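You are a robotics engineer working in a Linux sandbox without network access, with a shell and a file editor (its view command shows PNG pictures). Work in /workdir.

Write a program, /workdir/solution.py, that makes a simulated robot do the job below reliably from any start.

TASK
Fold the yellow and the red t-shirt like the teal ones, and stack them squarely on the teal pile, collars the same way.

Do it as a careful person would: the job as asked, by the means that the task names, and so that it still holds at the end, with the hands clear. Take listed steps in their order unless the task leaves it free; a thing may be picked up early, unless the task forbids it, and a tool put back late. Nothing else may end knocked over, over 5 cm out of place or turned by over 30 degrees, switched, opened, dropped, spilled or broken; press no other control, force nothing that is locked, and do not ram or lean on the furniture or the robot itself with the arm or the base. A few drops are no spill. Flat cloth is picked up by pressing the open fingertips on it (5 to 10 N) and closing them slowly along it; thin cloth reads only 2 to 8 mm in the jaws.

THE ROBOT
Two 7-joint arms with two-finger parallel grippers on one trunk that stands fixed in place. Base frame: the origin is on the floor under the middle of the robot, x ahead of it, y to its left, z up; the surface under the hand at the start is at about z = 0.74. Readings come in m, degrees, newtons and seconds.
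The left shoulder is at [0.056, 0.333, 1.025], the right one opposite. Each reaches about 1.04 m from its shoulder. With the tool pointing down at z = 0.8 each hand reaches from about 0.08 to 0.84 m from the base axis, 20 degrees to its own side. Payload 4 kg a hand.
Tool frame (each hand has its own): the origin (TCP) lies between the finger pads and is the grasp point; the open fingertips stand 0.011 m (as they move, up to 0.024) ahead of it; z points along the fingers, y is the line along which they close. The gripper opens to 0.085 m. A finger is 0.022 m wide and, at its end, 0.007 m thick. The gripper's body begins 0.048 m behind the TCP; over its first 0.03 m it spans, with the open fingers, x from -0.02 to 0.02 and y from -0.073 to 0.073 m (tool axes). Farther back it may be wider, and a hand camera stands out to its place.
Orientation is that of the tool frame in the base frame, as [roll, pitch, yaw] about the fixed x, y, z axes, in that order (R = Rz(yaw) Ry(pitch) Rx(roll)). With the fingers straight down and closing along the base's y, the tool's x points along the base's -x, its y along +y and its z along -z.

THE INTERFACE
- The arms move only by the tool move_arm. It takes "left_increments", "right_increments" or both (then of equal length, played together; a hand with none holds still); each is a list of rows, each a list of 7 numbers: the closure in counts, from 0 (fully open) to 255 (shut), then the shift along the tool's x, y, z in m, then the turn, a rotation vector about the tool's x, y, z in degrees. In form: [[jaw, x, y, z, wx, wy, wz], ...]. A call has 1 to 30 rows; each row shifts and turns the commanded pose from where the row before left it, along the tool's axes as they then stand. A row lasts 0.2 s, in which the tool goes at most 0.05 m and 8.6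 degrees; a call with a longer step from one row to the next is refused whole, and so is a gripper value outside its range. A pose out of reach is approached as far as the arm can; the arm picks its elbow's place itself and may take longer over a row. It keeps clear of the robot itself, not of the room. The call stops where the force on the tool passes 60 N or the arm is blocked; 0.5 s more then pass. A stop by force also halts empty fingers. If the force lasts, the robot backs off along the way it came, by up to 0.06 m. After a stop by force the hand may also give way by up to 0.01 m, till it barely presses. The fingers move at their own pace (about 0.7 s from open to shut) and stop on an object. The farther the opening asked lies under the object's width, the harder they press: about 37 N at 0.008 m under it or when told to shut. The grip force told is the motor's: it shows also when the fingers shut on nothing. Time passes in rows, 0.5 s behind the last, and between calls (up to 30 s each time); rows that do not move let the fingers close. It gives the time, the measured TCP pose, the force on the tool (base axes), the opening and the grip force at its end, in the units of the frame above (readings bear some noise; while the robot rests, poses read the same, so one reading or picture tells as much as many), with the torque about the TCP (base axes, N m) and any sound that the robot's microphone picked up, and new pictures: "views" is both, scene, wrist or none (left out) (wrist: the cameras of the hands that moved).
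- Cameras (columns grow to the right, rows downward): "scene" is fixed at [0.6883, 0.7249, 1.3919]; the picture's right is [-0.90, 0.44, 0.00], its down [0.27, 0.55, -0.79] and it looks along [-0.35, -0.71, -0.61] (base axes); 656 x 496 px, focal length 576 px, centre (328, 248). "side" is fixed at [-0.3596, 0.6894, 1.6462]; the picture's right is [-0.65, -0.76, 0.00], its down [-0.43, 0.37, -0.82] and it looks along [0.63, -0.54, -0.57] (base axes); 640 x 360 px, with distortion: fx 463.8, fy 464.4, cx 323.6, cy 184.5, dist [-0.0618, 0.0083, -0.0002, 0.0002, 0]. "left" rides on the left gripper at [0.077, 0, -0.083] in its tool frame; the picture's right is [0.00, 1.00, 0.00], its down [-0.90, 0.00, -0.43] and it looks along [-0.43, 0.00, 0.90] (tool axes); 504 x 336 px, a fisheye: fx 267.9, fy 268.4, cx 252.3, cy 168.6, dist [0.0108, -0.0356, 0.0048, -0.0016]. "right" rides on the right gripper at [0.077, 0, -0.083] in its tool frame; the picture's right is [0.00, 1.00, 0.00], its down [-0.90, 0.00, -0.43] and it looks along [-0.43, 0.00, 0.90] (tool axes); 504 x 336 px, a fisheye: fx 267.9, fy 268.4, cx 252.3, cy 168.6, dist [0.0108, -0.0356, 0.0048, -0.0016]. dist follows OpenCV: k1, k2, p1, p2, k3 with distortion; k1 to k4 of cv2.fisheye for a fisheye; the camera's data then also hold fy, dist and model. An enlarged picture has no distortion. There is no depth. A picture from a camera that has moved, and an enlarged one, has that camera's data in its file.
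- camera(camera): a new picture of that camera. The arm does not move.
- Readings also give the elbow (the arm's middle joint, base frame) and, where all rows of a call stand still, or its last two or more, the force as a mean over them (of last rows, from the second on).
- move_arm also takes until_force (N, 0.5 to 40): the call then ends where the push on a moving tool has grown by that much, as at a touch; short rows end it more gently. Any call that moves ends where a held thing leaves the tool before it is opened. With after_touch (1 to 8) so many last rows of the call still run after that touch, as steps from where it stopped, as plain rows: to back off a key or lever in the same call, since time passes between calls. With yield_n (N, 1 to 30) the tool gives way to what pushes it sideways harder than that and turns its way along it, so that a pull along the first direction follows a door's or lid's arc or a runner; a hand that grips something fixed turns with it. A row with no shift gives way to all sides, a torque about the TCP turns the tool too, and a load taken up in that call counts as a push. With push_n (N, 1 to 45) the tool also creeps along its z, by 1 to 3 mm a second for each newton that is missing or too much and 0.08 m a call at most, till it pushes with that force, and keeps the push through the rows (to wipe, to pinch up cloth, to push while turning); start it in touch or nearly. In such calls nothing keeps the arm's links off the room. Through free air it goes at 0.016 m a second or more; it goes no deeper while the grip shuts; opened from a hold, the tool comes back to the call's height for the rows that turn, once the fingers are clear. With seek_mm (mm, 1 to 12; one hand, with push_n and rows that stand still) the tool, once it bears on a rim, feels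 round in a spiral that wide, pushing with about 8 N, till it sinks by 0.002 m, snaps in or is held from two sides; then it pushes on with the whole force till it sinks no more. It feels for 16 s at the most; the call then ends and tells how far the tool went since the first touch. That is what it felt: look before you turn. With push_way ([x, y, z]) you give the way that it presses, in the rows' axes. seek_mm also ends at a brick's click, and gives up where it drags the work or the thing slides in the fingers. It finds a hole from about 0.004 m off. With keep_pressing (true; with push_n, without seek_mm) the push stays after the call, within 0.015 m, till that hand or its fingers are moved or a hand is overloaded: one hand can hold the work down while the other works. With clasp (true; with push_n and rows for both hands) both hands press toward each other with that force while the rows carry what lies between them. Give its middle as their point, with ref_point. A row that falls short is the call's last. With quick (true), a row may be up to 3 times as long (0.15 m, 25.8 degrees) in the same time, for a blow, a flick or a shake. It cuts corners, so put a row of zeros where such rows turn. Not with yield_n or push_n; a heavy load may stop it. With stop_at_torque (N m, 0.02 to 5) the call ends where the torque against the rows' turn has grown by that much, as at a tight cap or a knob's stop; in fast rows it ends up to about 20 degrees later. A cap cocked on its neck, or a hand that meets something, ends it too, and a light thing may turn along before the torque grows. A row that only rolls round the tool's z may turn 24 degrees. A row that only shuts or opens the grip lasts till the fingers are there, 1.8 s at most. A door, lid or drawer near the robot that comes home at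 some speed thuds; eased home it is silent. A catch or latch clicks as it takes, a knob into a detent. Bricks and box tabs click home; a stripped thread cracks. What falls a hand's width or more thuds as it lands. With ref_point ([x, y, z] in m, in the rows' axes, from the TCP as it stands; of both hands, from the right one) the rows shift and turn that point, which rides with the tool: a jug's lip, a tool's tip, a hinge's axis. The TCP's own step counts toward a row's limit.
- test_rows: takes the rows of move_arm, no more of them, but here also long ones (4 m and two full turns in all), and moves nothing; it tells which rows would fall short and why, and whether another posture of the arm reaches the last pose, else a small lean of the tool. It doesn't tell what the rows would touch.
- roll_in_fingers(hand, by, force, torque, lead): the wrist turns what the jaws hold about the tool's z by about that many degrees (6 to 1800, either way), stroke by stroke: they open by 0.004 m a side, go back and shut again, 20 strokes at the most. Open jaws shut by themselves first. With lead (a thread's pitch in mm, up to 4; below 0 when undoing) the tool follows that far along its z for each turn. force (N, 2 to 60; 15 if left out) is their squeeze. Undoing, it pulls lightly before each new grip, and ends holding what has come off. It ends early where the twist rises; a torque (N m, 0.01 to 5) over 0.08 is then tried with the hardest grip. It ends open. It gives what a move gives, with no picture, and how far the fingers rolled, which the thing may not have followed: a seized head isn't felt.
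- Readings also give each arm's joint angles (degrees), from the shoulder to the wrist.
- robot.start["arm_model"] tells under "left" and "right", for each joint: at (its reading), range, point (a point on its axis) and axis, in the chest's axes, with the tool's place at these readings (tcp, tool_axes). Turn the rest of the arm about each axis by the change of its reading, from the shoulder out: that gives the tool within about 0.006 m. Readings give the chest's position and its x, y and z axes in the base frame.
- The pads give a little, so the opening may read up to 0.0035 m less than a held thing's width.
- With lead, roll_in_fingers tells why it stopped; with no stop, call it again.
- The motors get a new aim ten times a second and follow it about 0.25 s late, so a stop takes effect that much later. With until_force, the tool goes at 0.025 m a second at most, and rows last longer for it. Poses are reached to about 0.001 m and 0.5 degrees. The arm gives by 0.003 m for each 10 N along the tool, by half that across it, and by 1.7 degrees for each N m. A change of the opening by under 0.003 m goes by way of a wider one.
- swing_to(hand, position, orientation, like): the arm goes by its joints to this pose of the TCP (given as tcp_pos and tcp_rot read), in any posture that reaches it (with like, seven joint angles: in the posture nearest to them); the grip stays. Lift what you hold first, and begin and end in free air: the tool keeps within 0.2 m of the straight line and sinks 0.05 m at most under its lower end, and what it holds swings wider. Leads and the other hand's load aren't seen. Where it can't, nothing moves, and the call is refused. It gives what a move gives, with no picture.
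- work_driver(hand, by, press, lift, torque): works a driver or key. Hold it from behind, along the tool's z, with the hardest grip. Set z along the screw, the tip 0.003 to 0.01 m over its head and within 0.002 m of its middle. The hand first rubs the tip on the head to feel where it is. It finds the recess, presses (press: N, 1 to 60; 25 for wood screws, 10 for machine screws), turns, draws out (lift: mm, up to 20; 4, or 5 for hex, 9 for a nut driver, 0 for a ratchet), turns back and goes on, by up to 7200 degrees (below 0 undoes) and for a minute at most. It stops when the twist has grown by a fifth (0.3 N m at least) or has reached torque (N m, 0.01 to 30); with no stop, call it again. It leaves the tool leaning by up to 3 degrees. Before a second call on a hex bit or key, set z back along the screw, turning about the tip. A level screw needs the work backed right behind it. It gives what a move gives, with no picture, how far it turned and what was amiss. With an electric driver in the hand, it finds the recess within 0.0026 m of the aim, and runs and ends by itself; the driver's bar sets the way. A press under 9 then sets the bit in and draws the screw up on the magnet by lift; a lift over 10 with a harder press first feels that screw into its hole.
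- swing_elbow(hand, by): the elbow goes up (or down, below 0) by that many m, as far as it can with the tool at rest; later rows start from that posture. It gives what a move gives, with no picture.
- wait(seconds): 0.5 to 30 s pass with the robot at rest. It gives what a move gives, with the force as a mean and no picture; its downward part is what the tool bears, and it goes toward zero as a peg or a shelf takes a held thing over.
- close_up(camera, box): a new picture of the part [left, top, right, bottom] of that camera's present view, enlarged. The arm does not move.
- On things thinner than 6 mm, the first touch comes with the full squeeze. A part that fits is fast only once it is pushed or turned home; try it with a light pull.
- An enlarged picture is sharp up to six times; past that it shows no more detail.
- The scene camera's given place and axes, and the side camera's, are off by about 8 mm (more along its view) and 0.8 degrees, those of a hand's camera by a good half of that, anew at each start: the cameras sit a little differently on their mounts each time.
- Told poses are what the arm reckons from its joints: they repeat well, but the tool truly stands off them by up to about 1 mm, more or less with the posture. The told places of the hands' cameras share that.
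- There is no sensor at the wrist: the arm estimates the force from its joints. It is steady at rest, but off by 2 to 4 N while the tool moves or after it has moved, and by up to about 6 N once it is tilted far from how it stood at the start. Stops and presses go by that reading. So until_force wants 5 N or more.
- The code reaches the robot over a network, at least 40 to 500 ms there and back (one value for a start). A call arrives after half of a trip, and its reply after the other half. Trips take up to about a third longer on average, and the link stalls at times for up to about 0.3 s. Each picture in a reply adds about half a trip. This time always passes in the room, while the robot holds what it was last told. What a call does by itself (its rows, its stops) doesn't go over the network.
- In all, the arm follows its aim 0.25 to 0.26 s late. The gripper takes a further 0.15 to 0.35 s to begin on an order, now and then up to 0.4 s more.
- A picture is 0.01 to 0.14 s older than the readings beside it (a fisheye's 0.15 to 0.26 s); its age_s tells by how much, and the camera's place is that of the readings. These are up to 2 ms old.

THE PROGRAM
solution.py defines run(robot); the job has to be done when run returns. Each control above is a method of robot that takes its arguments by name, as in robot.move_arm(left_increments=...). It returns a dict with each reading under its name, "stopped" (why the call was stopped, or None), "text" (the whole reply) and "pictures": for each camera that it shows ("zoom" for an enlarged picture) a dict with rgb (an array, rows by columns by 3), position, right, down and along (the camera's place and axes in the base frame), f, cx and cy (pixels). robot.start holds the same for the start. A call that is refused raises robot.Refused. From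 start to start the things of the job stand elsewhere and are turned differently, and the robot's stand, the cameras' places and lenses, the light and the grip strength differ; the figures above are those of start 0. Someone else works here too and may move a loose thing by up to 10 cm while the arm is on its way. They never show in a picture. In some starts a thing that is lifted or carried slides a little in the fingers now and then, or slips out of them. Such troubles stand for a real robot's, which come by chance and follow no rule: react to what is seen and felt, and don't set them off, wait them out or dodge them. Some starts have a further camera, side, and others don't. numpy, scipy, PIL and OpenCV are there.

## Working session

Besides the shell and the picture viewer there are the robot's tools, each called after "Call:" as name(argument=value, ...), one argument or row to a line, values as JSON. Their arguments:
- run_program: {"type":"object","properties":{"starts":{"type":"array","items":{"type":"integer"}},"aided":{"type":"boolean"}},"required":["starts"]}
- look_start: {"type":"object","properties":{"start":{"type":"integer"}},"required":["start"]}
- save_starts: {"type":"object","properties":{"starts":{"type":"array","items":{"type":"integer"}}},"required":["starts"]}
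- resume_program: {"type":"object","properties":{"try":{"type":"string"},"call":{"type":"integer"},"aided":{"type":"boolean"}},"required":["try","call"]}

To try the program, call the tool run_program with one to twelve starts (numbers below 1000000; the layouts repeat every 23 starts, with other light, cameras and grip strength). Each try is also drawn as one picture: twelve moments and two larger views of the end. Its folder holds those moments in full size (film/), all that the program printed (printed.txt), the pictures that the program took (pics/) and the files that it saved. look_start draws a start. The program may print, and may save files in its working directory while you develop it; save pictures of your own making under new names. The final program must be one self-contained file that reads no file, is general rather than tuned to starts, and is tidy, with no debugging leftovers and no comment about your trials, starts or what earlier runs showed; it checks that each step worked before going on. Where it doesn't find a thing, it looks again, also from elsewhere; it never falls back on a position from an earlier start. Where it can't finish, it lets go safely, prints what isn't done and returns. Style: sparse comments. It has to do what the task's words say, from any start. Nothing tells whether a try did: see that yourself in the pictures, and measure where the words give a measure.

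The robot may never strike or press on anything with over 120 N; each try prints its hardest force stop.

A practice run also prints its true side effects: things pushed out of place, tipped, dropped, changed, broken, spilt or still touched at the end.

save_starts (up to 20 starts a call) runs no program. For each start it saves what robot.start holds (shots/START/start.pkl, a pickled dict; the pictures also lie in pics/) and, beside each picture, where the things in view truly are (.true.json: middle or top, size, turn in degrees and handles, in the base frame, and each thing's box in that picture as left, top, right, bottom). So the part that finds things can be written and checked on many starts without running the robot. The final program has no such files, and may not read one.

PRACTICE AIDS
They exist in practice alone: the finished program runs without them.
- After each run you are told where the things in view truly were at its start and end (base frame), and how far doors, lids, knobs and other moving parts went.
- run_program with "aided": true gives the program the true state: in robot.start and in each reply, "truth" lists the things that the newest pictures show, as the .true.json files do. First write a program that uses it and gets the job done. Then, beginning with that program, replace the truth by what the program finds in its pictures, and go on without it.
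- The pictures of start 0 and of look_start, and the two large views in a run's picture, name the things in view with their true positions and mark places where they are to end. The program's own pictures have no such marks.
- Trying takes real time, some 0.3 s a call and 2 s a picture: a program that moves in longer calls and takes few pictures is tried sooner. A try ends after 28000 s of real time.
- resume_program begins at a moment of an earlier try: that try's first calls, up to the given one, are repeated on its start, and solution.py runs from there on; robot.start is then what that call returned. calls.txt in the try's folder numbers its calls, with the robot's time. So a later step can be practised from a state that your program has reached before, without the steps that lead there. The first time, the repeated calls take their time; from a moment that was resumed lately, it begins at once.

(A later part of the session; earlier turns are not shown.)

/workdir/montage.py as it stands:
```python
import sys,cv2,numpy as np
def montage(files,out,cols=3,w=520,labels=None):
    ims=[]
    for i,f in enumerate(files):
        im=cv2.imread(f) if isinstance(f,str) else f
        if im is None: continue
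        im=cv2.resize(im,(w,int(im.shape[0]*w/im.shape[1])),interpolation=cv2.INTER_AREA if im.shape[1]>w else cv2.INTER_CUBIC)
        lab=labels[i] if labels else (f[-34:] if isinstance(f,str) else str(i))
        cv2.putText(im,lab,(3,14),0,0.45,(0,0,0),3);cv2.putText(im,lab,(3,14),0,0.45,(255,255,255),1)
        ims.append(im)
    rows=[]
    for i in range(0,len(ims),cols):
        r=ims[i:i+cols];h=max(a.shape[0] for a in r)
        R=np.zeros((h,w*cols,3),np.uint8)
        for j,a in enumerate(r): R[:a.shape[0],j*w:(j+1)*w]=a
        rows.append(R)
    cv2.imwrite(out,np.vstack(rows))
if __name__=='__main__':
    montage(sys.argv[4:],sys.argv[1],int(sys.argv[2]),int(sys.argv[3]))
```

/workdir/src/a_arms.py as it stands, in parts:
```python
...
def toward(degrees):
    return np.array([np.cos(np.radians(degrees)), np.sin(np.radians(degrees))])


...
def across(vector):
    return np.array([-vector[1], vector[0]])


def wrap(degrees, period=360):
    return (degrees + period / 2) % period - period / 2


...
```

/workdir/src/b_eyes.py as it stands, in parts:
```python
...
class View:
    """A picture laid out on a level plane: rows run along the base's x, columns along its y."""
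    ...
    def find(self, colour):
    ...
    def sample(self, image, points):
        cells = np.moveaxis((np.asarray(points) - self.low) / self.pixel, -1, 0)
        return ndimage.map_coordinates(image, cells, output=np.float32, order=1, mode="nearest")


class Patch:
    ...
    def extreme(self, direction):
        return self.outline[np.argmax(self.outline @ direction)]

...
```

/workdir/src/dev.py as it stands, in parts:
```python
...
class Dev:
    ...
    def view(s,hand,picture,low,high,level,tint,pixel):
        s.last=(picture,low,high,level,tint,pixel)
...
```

```bash
cd /workdir; for d in runs/019_*; do echo $d $(grep -E '^(calib|span|touch)' $d/log.txt | cut -c1-34); tail -1 $d/log.txt | cut -c1-100; grep -E 'reach|REFUSED|meet' $d/log.txt; done; python3 montage.py tmp/m.png 6 320 runs/019_*/v04*.jpg runs/019_*/v05*.jpg
```

```text
runs/019_start23 calib right [0.001, -0.0] touch [0.361, -0.111, -0.0, -0.1, calib left [-0.003, 0.002] span 0.269 span 0.263
SHOW v05_lay call 47 area 0.132 {}
runs/019_start24 calib right [-0.006, 0.001] touch [0.459, -0.111, -0.0, -0.2, calib left [0.002, -0.003] span 0.285 span 0.269
SHOW v05_lay call 45 area 0.137 {}
runs/019_start26 calib right [-0.004, -0.0] touch [0.462, -0.109, -0.0, 0.1, 0 calib left [-0.003, 0.003] span 0.27 span 0.305
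SHOW v05_lay call 45 area 0.141 {}
runs/019_start28 calib right [0.003, -0.001] touch [0.461, -0.109, -0.0, 0.6, - calib left [0.0, 0.004] span 0.266

  [38] n6 t=96.3 real=369 l [0.437 0.132 0.913] e[ -3  74 122] w47.6 F[-2  1 -2] q[ 66  36  55  97 -25  67 -60] r [ 0.493 -0.064  0.873] e[-1  5 82] w48.4 F[-2  1  0] q[ 42  38   8  86   6  58 -89] left hand out of reach, approached as far as the arm can: row 4 (row 4: the arm would meet the other arm; short by 0.087 m and 14.0 degrees)
runs/019_start30 calib right [-0.001, -0.003] touch [0.36, -0.11, -0.0, -0.3, -0 calib left [0.004, 0.0] span 0.273 span 0.264
SHOW v05_lay call 45 area 0.138 {}
runs/019_start31 calib right [0.004, -0.008] touch [0.416, -0.061, -0.0, 0.501, calib left [-0.004, -0.006] span 0.251

  [38] n6 t=91.8 real=364 l [0.388 0.158 0.893] e[  3  33 102] w48.5 F[ 0  1 -1] q[ 70  33  56 108 -23  60 -65] r [ 0.47  -0.046  0.874] e[-2  4 83] w47.9 F[3 2 0] q[ 41  37   1  88  11  58 -88] left hand out of reach, approached as far as the arm can: row 4 (row 4: the arm would meet the other arm; short by 0.04 m and 6.0 degrees)
runs/019_start33 calib right [0.002, 0.004] touch [0.46, -0.112, -0.0, -0.1, - calib left [0.004, 0.005] span 0.278 span 0.221
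SHOW v05_lay call 45 area 0.123 {}
runs/019_start36 calib right [0.006, 0.006] touch [0.36, -0.116, -0.0, -0.1, - calib left [0.003, 0.001] span 0.267 span 0.282
SHOW v05_lay call 45 area 0.138 {}
runs/019_start38 calib right [0.001, -0.001] touch [0.411, -0.459, -0.0, 0.2, -

  [18] n4 t=39.6 real=54 l [ 0.423 -0.027  1.235] e[0 0 1] w85.2 F[-2  1  0] q[ 48  18 -16  57  28  93 -58] r [ 0.419 -0.602  1.049] e[ -1  18 -15] w0.0 F[ 0 -1  0] q[-175  -44  -89   80  -45   97   80] right hand out of reach, approached as far as the arm can: row 3 (row 3: joint 1 at its end (1 is at the shoulder); short by 0.023 m and 0.0 degrees)
runs/019_start41 calib right [0.005, 0.008] touch [0.513, -0.062, -0.0, 0.1, - calib left [0.002, 0.004] span 0.275

  [38] n6 t=99.0 real=389 l [0.502 0.085 0.879] e[ 1  3 88] w48.4 F[0 2 1] q[   4   55  -60   78   48   84 -129] r [ 0.582 -0.097  0.877] e[-1  3 85] w47.9 F[ 0  0 -1] q[ 38  45  18  74  -3  63 -47] left hand out of reach, approached as far as the arm can: row 4 (row 4: the arm would meet the other arm; short by 0.006 m and 1.0 degrees)
runs/019_start42 calib right [0.007, -0.002] touch [0.51, -0.063, -0.0, 0.2, 0.

runs/019_start43 calib right [0.001, -0.002] touch [0.41, -0.361, 0.0, 0.0, -0. calib left [0.0, -0.002] span 0.259 span 0.284
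SHOW v05_lay call 45 area 0.135 {}
```

View /workdir/tmp/m.png

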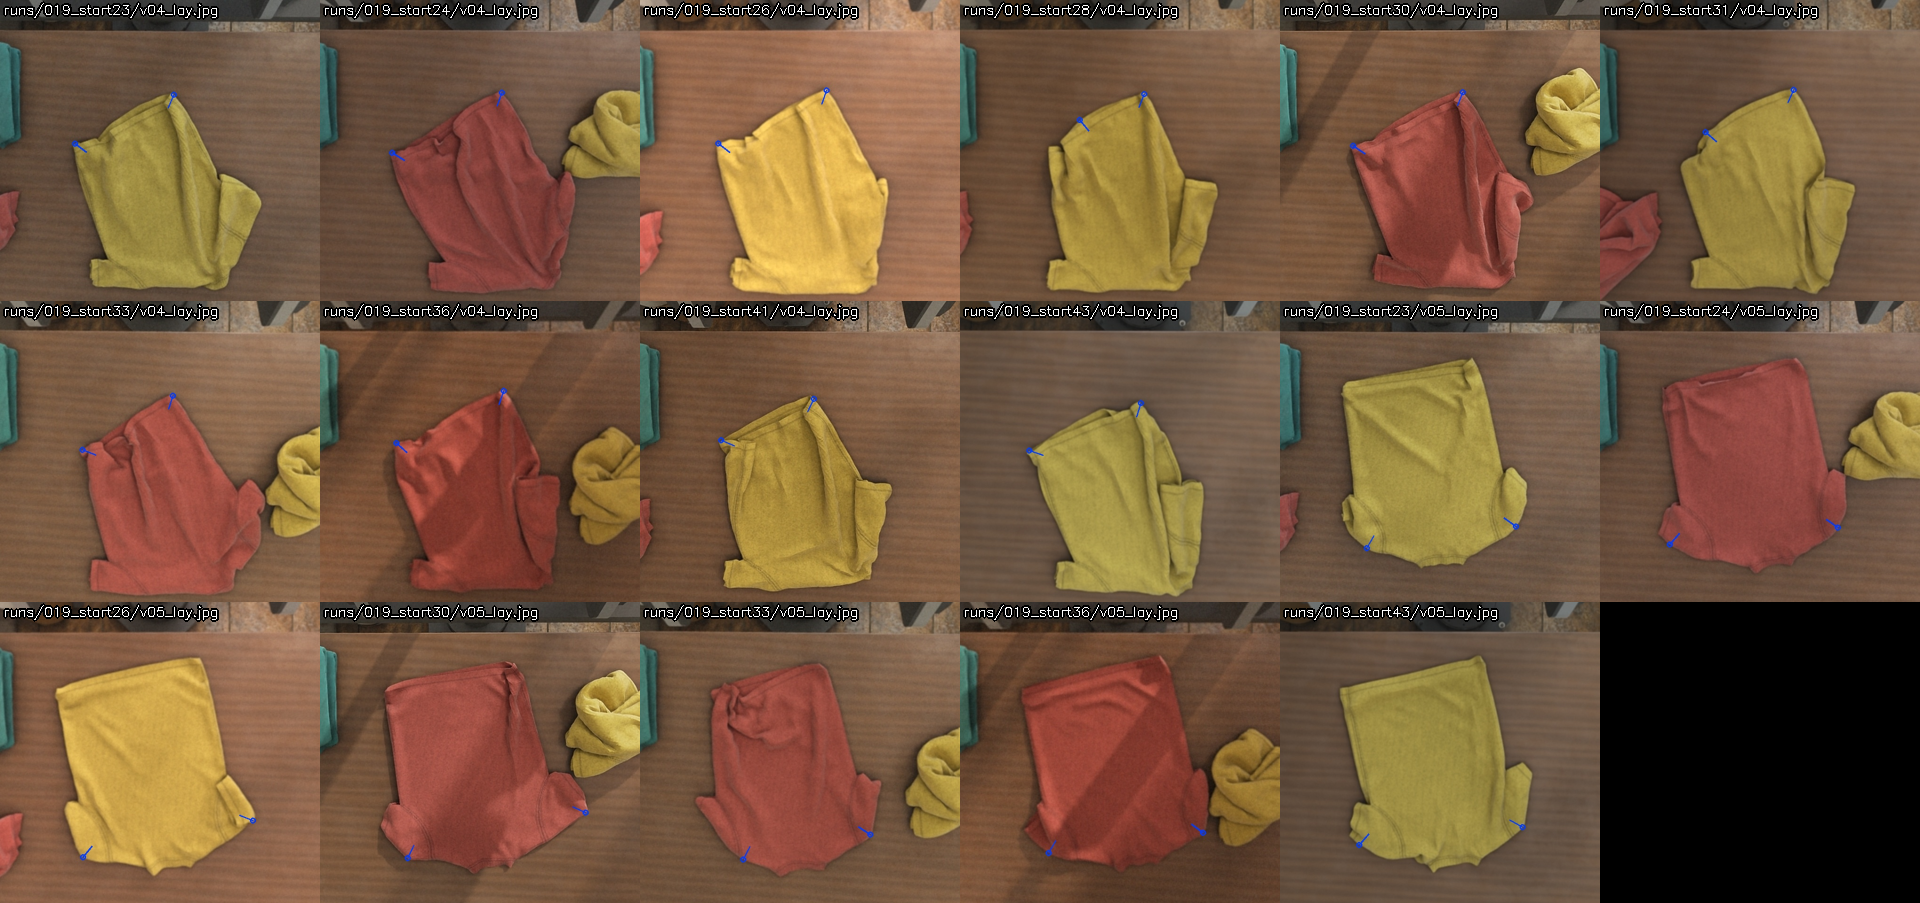

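```bash
cd /workdir && grep -E '^  \[' runs/019_start42/log.txt | tail -2; tail -2 runs/019_start42/log.txt; for s in 28 38; do grep -E '^  \[' runs/019_start$s/log.txt | sed -E 's/ real=[0-9]+//; s/ e\[[^]]*\] w[0-9.]+ F\[[^]]*\]//g; s/  +/ /g' | cut -c1-150; done
```

```text
  [18] n5 t=41.2 real=56 l [0.42  0.507 1.051] e[0 0 0] w85.1 F[-1  2  0] q[-19  13   9  91  -2  76  29] r [ 0.722 -0.3    1.234] e[ 1  1 -1] w84.7 F[ 0 -1 -2] q[ 14  37  40  27 -29  94   5]
  [20] n7 t=44.6 real=71 l [0.42  0.508 1.05 ] e[ 0  0 -1] w85.1 F[-1  0  0] q[-19  13   9  91  -2  76  28] r [ 0.799 -0.298  0.775] e[ -9   2 -32] w85.1 F[-1  0 -6] q[ -4  76 -34  28  34  75  98] stops so far: 1 stopped in row 7 (right hand): the arm was blocked; the commanded pose is now the measured one
<run_path>.Mishap: stopped in row 7 (right hand): the arm was blocked; the commanded pose is now the measured one

 [3] n4 t=19.8 l [0.421 0.562 1.051] q[-24 17 12 86 -3 78 37] r [ 0.472 -0.09 1.234] q[ 27 9 -17 68 20 84 -42]
 [5] n5 t=24.1 l [0.42 0.562 1.051] q[-24 16 12 86 -3 78 36] r [ 0.435 -0.419 1.174] q[-50 16 -26 71 -18 101 105]
 [7] n11 t=28.8 l [0.42 0.562 1.051] q[-24 16 12 86 -3 78 36] r [ 0.445 -0.348 1.174] q[ 65 33 93 74 -9 99 -73]
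 [9] n6 t=32.4 l [0.42 0.562 1.051] q[-24 17 12 86 -4 78 36] r [ 0.358 -0.381 1.235] q[131 20 168 92 -20 86 35]
 [11] n4 t=35.3 l [0.42 0.562 1.051] q[-24 16 12 86 -3 78 37] r [ 0.471 -0.088 1.233] q[ 98 24 96 70 -21 85 -11]
 [13] n2 t=37.6 l [0.421 0.561 1.051] q[-24 16 12 86 -3 78 36] r [ 0.471 -0.088 1.234] q[ 98 24 96 70 -21 85 -11]
 [15] n4 t=39.8 r [ 0.461 -0.11 0.794] q[ 63 51 57 104 -52 56 18]
 [16] n25 t=43.5 r [ 0.461 -0.109 0.764] q[ 62 54 54 105 -56 52 20] stopped in row 15 (right hand): the force on the tool changed by as much as was as
 [17] n2 t=44.7 r [ 0.46 -0.109 0.914] q[ 69 41 67 98 -40 69 9]
 [18] n5 t=46.7 l [0.46 0.314 1.235] q[-4 -6 -6 83 0 77 -2] r [ 0.418 -0.439 1.064] q[ 41 18 78 95 -18 81 39]
 [20] n5 t=49.5 l [0.536 0.303 0.801] q[ 11 40 12 99 -12 42 -62] r [ 0.418 -0.439 1.064] q[ 41 18 78 95 -18 81 39]
 [21] n10 t=52.5 l [0.537 0.303 0.763] q[ 10 44 11 101 -13 36 -61] stopped in row 10 (left hand): the force on the tool changed by as much as was aske
 [22] n14 t=56.2 l [0.529 0.01 0.879] q[ 40 43 10 74 -7 63 -70]
 [23] n10 t=60.0 l [0.549 0.041 1.18 ] q[ 4 42 -46 33 4 104 88] r [ 0.418 -0.439 1.064] q[ 41 18 78 95 -18 81 39]
 [25] n10 t=64.7 l [ 0.509 -0.018 1.18 ] q[ 67 40 50 36 -5 104 -85] r [ 0.418 -0.439 1.064] q[ 41 18 78 95 -18 81 39]
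 [27] n6 t=69.9 l [0.42 0.461 1.05 ] q[-12 11 10 94 -2 76 22] r [0.344 0.012 1.234] q[ 85 9 23 68 19 91 -60]
 [29] n6 t=72.9 l [0.549 0.141 0.792] q[ 19 45 -3 89 4 46 -30] r [ 0.561 -0.113 0.792] q[ 33 48 17 84 -16 50 -10]
 [30] n10 t=75.7 l [0.553 0.12 0.767] q[ 21 49 -3 87 3 44 -32] r [ 0.562 -0.093 0.768] q[ 35 51 18 83 -18 48 -10]
 [31] n10 t=78.5 l [0.448 0.111 1.214] q[ 26 20 -5 52 2 107 -34] r [ 0.45 -0.09 1.214] q[ 44 21 23 51 -9 108 -27]
 [32] n4 t=81.2 l [0.449 0.146 1.215] q[ 22 18 -4 54 1 107 -30] r [ 0.45 -0.126 1.214] q[ 41 19 23 53 -8 108 -23] stopped in row 1 (right hand): the f
 [33] n17 t=85.6 l [0.806 0.145 0.775] q[ 14 74 -1 26 1 69 -18] r [ 0.805 -0.124 0.777] q[ 19 73 18 31 -19 65 -12]
 [34] n6 t=88.2 l [0.814 0.147 0.874] q[ 13 66 -1 27 1 72 -18] r [ 0.813 -0.126 0.874] q[ 19 65 18 30 -18 70 -12]
 [35] n7 t=91.2 l [0.419 0.461 1.062] q[-20 10 0 92 0 78 20] r [0.344 0.008 1.235] q[ 82 8 20 69 20 91 -60]
 [38] n6 t=96.3 l [0.437 0.132 0.913] q[ 66 36 55 97 -25 67 -60] r [ 0.493 -0.064 0.873] q[ 42 38 8 86 6 58 -89] left hand out of reach, approached as
 [3] n3 t=16.9 l [0.42 0.137 1.05 ] q[ 20 15 -11 89 3 77 -32] r [ 0.384 -0.513 1.234] q[-22 -7 18 84 -15 83 40]
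 [5] n4 t=19.4 l [0.42 0.137 1.052] q[ 19 15 -11 89 3 77 -31] r [ 0.362 -0.755 1.178] q[-63 32 16 45 -36 110 106]
 [7] n10 t=23.9 l [0.42 0.137 1.05 ] q[ 19 15 -11 89 3 77 -31] r [ 0.416 -0.71 1.178] q[ -7 39 68 48 -12 103 -79]
 [9] n9 t=27.4 l [0.42 0.137 1.052] q[ 19 15 -11 89 3 77 -31] r [ 0.302 -0.739 1.235] q[-106 24 -57 56 0 94 54]
 [11] n4 t=29.4 l [0.42 0.137 1.05 ] q[ 19 15 -11 89 3 77 -31] r [ 0.385 -0.513 1.234] q[-120 -12 -57 82 -32 91 58]
 [13] n2 t=30.6 l [0.42 0.137 1.052] q[ 19 15 -11 89 3 77 -31] r [ 0.385 -0.513 1.235] q[-120 -12 -57 82 -32 91 58]
 [15] n4 t=32.8 r [ 0.41 -0.459 0.794] q[-165 -46 -121 118 -54 50 76]
 [16] n25 t=36.3 r [ 0.411 -0.459 0.764] q[-167 -49 -125 119 -60 46 81] stopped in row 14 (right hand): the force on the tool changed by as much as wa
 [17] n2 t=37.3 r [ 0.41 -0.458 0.914] q[-155 -35 -107 110 -38 64 63]
 [18] n4 t=39.6 l [ 0.423 -0.027 1.235] q[ 48 18 -16 57 28 93 -58] r [ 0.419 -0.602 1.049] q[-175 -44 -89 80 -45 97 80] right hand out of reach, appro
```

```bash
cd /workdir
cat > src/c_shapes.py <<'EOF'
# Half the outline of a flat t-shirt: distance from the hem, distance from the middle line.
HEM_CORNER, ARMPIT, CUFF, SLEEVE_TIP = (0, 0.154), (0.265, 0.154), (0.256, 0.193), (0.34, 0.235)
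SHOULDER, COLLAR_TIP = (0.397, 0.135), (0.432, 0.052)
HALF_OUTLINE = np.array([(0, 0), HEM_CORNER, ARMPIT, CUFF, SLEEVE_TIP, SHOULDER, (0.419, 0.068),
                         COLLAR_TIP, (0.422, 0.03), (0.42, 0)])
OUTLINE = np.vstack([HALF_OUTLINE, HALF_OUTLINE[::-1] * [1, -1]])


def trace(corners, step=0.006):
    corners = np.array(corners)
    return np.vstack([np.linspace(a, b, int(np.linalg.norm(b - a) / step) + 1, endpoint=False)
                      for a, b in zip(corners, corners[1:])])


class Frame:
    """Axes on the table: along a shirt toward its collar, and to the side."""

    def __init__(self, origin, angle):
        self.origin, self.angle = np.array(origin), wrap(angle)
        self.along = toward(angle)
        self.side = across(self.along)

    def place(self, points):
        return self.origin + np.asarray(points) @ [self.along, self.side]

    def local(self, points):
        return (points - self.origin) @ np.array([self.along, self.side]).T


class Shirt(Frame):
    """The flat outline where it agrees best with a silhouette."""

    def __init__(self, patch):
        self.patch = patch
        inside, outside = (cv2.distanceTransform(np.uint8(m), cv2.DIST_L2, 5) for m in (patch.mask, ~patch.mask))
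        self.depths = (inside - outside) * patch.view.pixel
        outline, guess = trace(OUTLINE), self.rough_fit()

        def misfit(change):
            x, y, angle = guess + change * [0.01, 0.01, 3]
            depth = patch.view.sample(self.depths, Frame((x, y), angle).place(outline))
            return -np.mean(1 / (1 + (depth / 0.009) ** 2))

        best = optimize.minimize(misfit, np.zeros(3), method="Nelder-Mead",
                                 options={"initial_simplex": np.eye(4, 3) - 0.25, "xatol": 0.03})
        x, y, angle = guess + best.x * [0.01, 0.01, 3]
        super().__init__((x, y), angle)
        body = np.mgrid[0.005:0.4:0.01, -0.145:0.15:0.01].reshape(2, -1).T
        self.cover = np.mean(self.depth(body) > 0)
        polygon = np.float32(OUTLINE)
        self.spill = np.mean([cv2.pointPolygonTest(polygon, tuple(p), True) < -0.015
                              for p in self.local(patch.points[::29])])

    def rough_fit(self, cell=0.005, size=141):
        middle = np.array([0.22, 0])
        cloth = np.zeros((size + 60, size + 60), np.float32)
        cells = np.int32(np.round((self.patch.points - self.patch.centre) / cell)) + len(cloth) // 2
        cloth[tuple(np.clip(cells, 0, len(cloth) - 1).T)] = 1
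        fits = []
        for angle in range(0, 360, 4):
            shape = np.zeros((size, size), np.uint8)
            corners = Frame((0, 0), angle).place(OUTLINE - middle) / cell + size // 2
            cv2.fillPoly(shape, [np.int32(np.round(corners[:, ::-1]))], 1)
            shape = np.float32(shape)
            scores = cv2.matchTemplate(cloth, 1.1 * shape - cv2.GaussianBlur(shape, (0, 0), 3), cv2.TM_CCORR)
            shift = np.array(np.unravel_index(scores.argmax(), scores.shape)) - 30
            fits.append((scores.max(), *(self.patch.centre + shift * cell - middle[0] * toward(angle)), angle))
        return np.array(max(fits)[1:])

    def depth(self, points):
        return self.patch.view.sample(self.depths, self.place(points))

    def support(self, *corners, sign=1, slack=0.013):
        """The share of a stretch of the outline that the cloth's edge follows."""
        return np.mean(abs(self.depth(trace(corners) * [1, sign])) < slack)

    def hem_corner(self, sign):
        return self.local(self.patch.extreme(sign * self.side - 1.2 * self.along))

    def sleeve_tip(self, sign):
        return self.local(self.patch.extreme(sign * self.side + 0.35 * self.along))


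class Box(Frame):
    """The rectangle round folded cloth, with the origin in the middle of the end without the collar."""

    def __init__(self, patch, angle=None):
        self.patch = patch
        steps = np.roll(patch.outline, 20, axis=0) - patch.outline
        square = np.degrees(np.angle(np.sum((steps @ [1, 1j]) ** 4))) / 4
        if angle is None:
            square += 90 * (np.ptp(patch.outline @ toward(square)) < np.ptp(patch.outline @ toward(square + 90)))
            lengths = patch.points @ toward(square)
            blunt_ahead = np.sum(lengths > lengths.max() - 0.015) > np.sum(lengths < lengths.min() + 0.015)
            angle = square + 180 * blunt_ahead
        frame = Frame(patch.centre, angle + wrap(square - angle, 90))
        points = frame.local(patch.points)
        # Stretching the inner quantiles gives the sides without what sticks out.
        low, high = np.percentile(points, [5, 95], axis=0)
        back, right = low - (high - low) / 18
        self.width = (high - low)[1] / 0.9
        self.length = points[:, 0].max() - back
        super().__init__(frame.place((back, right + self.width / 2)), frame.angle)
        self.centre = self.place((self.length / 2, 0))
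        outline = self.local(patch.outline)
        self.overhang = max(abs(outline[:, 1]).max() - self.width / 2, -outline[:, 0].min())


EOF
cat > dev/off.py <<'EOF'
import sys,glob,pickle,os
sys.path.insert(0,'/workdir')
exec(''.join(open('/workdir/src/'+f).read() for f in ('a_arms.py','dev.py','b_eyes.py','c_shapes.py')))
from montage import montage
def load(f,colour=None):
    d=pickle.load(open(f,'rb'));v=View(*d['view'])
    colour=colour or d.get('colour')
    if colour is None: return max([p for p in (v.find('yellow'),v.find('red')) if p],key=lambda p:p.area),d
    return v.find(colour),d
def draw(patch,lines=(),marks=(),crop=0.04):
    v=patch.view;im=v.rgb[...,::-1].copy();px=lambda p:tuple(int(round(q)) for q in ((np.array(p)-v.low)/v.pixel)[::-1])
    for l in lines: cv2.polylines(im,[np.array([px(p) for p in l])],True,(255,255,255),1,cv2.LINE_AA)
    for p in marks: cv2.circle(im,px(p),5,(255,60,0),2)
    if crop:
        a,b=np.maximum(px(patch.low-crop),0),px(patch.high+crop);im=im[a[1]:b[1],a[0]:b[0]]
    return im
EOF
cat > dev/t_fit.py <<'EOF'
exec(open('/workdir/dev/off.py').read())
ims=[];lab=[]
for f in sys.argv[1:]:
    p,d=load(f);t=time.time();s=Shirt(p)
    print(f[5:],f'{time.time()-t:.2f}s ang {s.angle:.0f} cover {s.cover:.2f} spill {s.spill:.3f}',np.array([[s.support((0,0),HEM_CORNER,sign=g),s.support(HEM_CORNER,(.22,.154),sign=g),s.support(SHOULDER,COLLAR_TIP,sign=g)] for g in (1,-1)]).ravel().round(2),s.sleeve_tip(1),s.sleeve_tip(-1))
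    ims.append(draw(p,[s.place(OUTLINE)],[s.place(s.hem_corner(g)) for g in (1,-1)]));lab.append(f[5:])
montage(ims,'tmp/m.png',6,300,lab)
EOF
python3 dev/t_fit.py runs/01[89]_*/v05*.pkl runs/019_start2*/v04*.pkl; python3 - <<'EOF'
exec(open('/workdir/dev/off.py').read())
for f in sorted(glob.glob('runs/019*/v01*.pkl')):
    p,d=load(f,'teal');b=Box(p);t=[v for k,v in d['truth'].items() if k.startswith('folded')]
    print(f[5:16],b.centre-np.mean([x['centre'][:2] for x in t],0),round(b.angle,1),round(b.length,3),round(b.width,3),round(b.overhang,3))
EOF
ls runs/019_start24/pics | grep scene
```

```text
018_start25/v05_lay.pkl 0.12s ang 8 cover 0.99 spill 0.001 [1.   0.89 1.   1.   1.   0.31] [0.36  0.189] [ 0.344 -0.221]
019_start23/v05_lay.pkl 0.11s ang 10 cover 0.98 spill 0.000 [1.   0.92 0.88 1.   0.97 0.06] [0.32  0.196] [ 0.314 -0.188]
019_start24/v05_lay.pkl 0.11s ang 12 cover 0.99 spill 0.000 [1.   0.97 1.   1.   1.   0.88] [0.339 0.18 ] [ 0.316 -0.22 ]
019_start26/v05_lay.pkl 0.11s ang 11 cover 1.00 spill 0.003 [1.   1.   1.   1.   0.11 1.  ] [0.36  0.193] [ 0.356 -0.189]
019_start30/v05_lay.pkl 0.11s ang 12 cover 0.99 spill 0.000 [0.92 0.86 1.   1.   0.97 0.12] [0.348 0.223] [ 0.318 -0.207]
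019_start33/v05_lay.pkl 0.11s ang 14 cover 0.93 spill 0.004 [0.96 0.95 1.   0.73 0.08 0.19] [0.293 0.199] [ 0.241 -0.187]
019_start36/v05_lay.pkl 0.11s ang 13 cover 0.99 spill 0.001 [1.   1.   1.   1.   0.16 0.69] [0.356 0.164] [ 0.303 -0.222]
019_start43/v05_lay.pkl 0.11s ang 13 cover 0.99 spill 0.000 [1.   1.   1.   1.   1.   0.12] [0.274 0.202] [ 0.313 -0.202]
019_start23/v04_lay.pkl 0.11s ang 29 cover 0.87 spill 0.004 [1.   1.   0.06 0.65 0.   0.  ] [0.307 0.198] [ 0.285 -0.195]
019_start24/v04_lay.pkl 0.11s ang 32 cover 0.90 spill 0.001 [1.   0.57 0.   0.92 0.81 0.  ] [0.263 0.169] [ 0.287 -0.204]
019_start26/v04_lay.pkl 0.11s ang 28 cover 0.90 spill 0.004 [1.   1.   0.06 0.77 0.57 0.  ] [0.249 0.168] [ 0.287 -0.218]
019_start28/v04_lay.pkl 0.11s ang 26 cover 0.85 spill 0.000 [0.19 0.92 0.38 0.   0.11 0.  ] [0.28  0.198] [ 0.309 -0.213]
019_start23 [-0.007 -0.001] 0.7 0.216 0.176 0.003
019_start24 [-0.008 -0.001] 0.6 0.218 0.178 0.003
019_start26 [-0.005 -0.   ] 1.7 0.222 0.181 0.003
019_start28 [-0.006 -0.001] 1.1 0.221 0.18 0.003
019_start30 [-0.006 -0.001] 1.2 0.219 0.177 0.003
019_start31 [-0.004 -0.003] 1.0 0.219 0.179 0.003
019_start33 [-0.006 -0.001] 0.4 0.221 0.18 0.003
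019_start36 [-0.006 -0.003] 1.0 0.221 0.179 0.004
019_start38 [-0.006 -0.002] 1.1 0.222 0.182 0.003
019_start41 [-0.006 -0.001] 0.7 0.217 0.176 0.003
019_start42 [-0.008 -0.004] 1.0 0.22 0.18 0.003
019_start43 [-0.005 -0.002] 0.9 0.221 0.179 0.003
000_scene.json
000_scene.png
042_scene.json
042_scene.png
054_scene.json
054_scene.png
```

View /workdir/tmp/m.png

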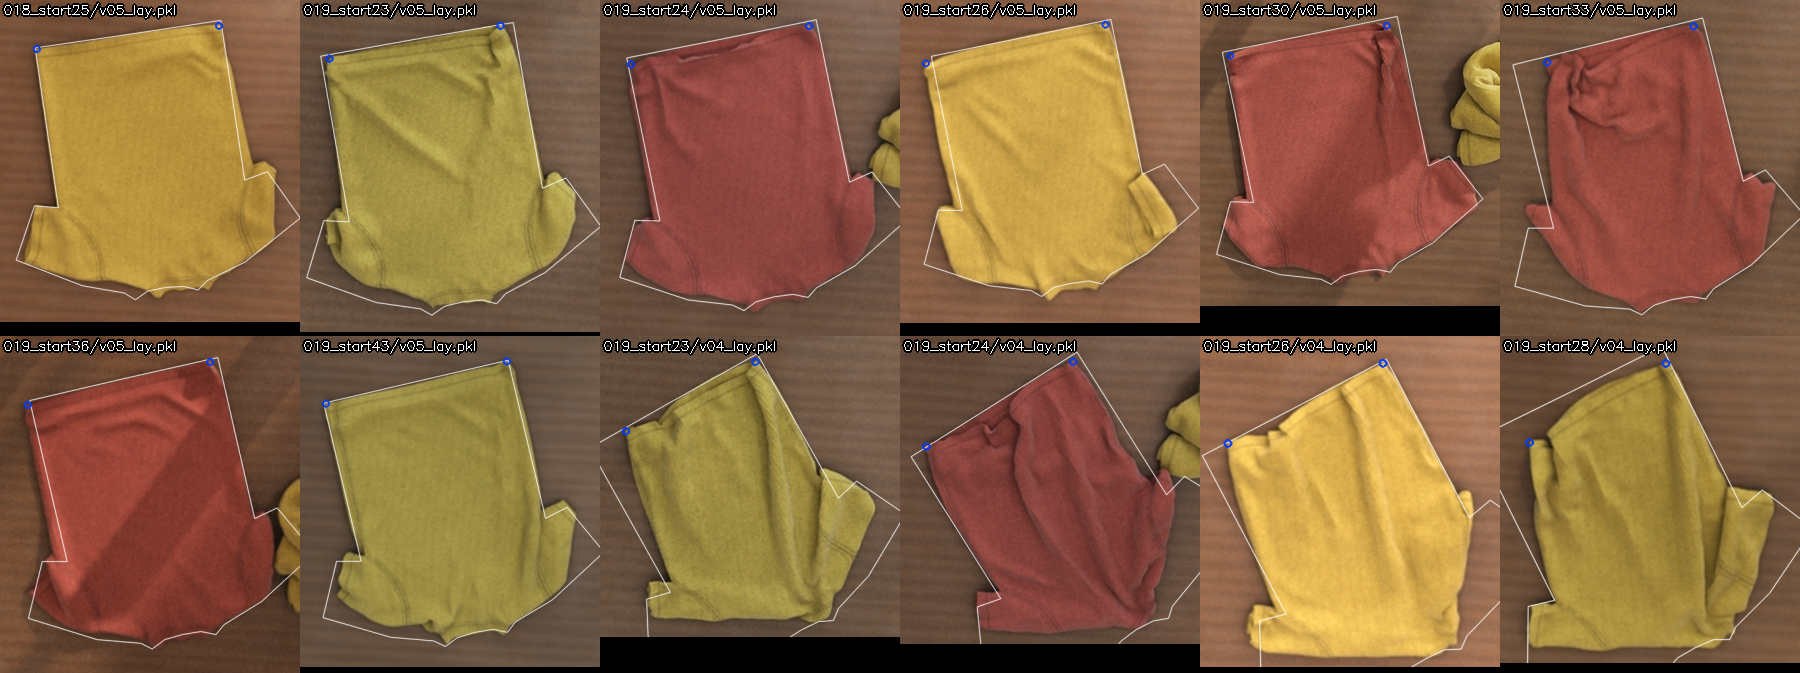

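```bash
cd /workdir && python3 montage.py tmp/m.png 4 400 $(for s in 24 30 33 36; do ls runs/019_start$s/pics/*scene.png | tail -2; done); ls runs/019_start24/film
```

```text
00_0s.png
01_16s.png
02_22s.png
03_33s.png
04_40s.png
05_56s.png
06_62s.png
07_70s.png
08_78s.png
09_91s.png
10_93s.png
11_103s.png
```

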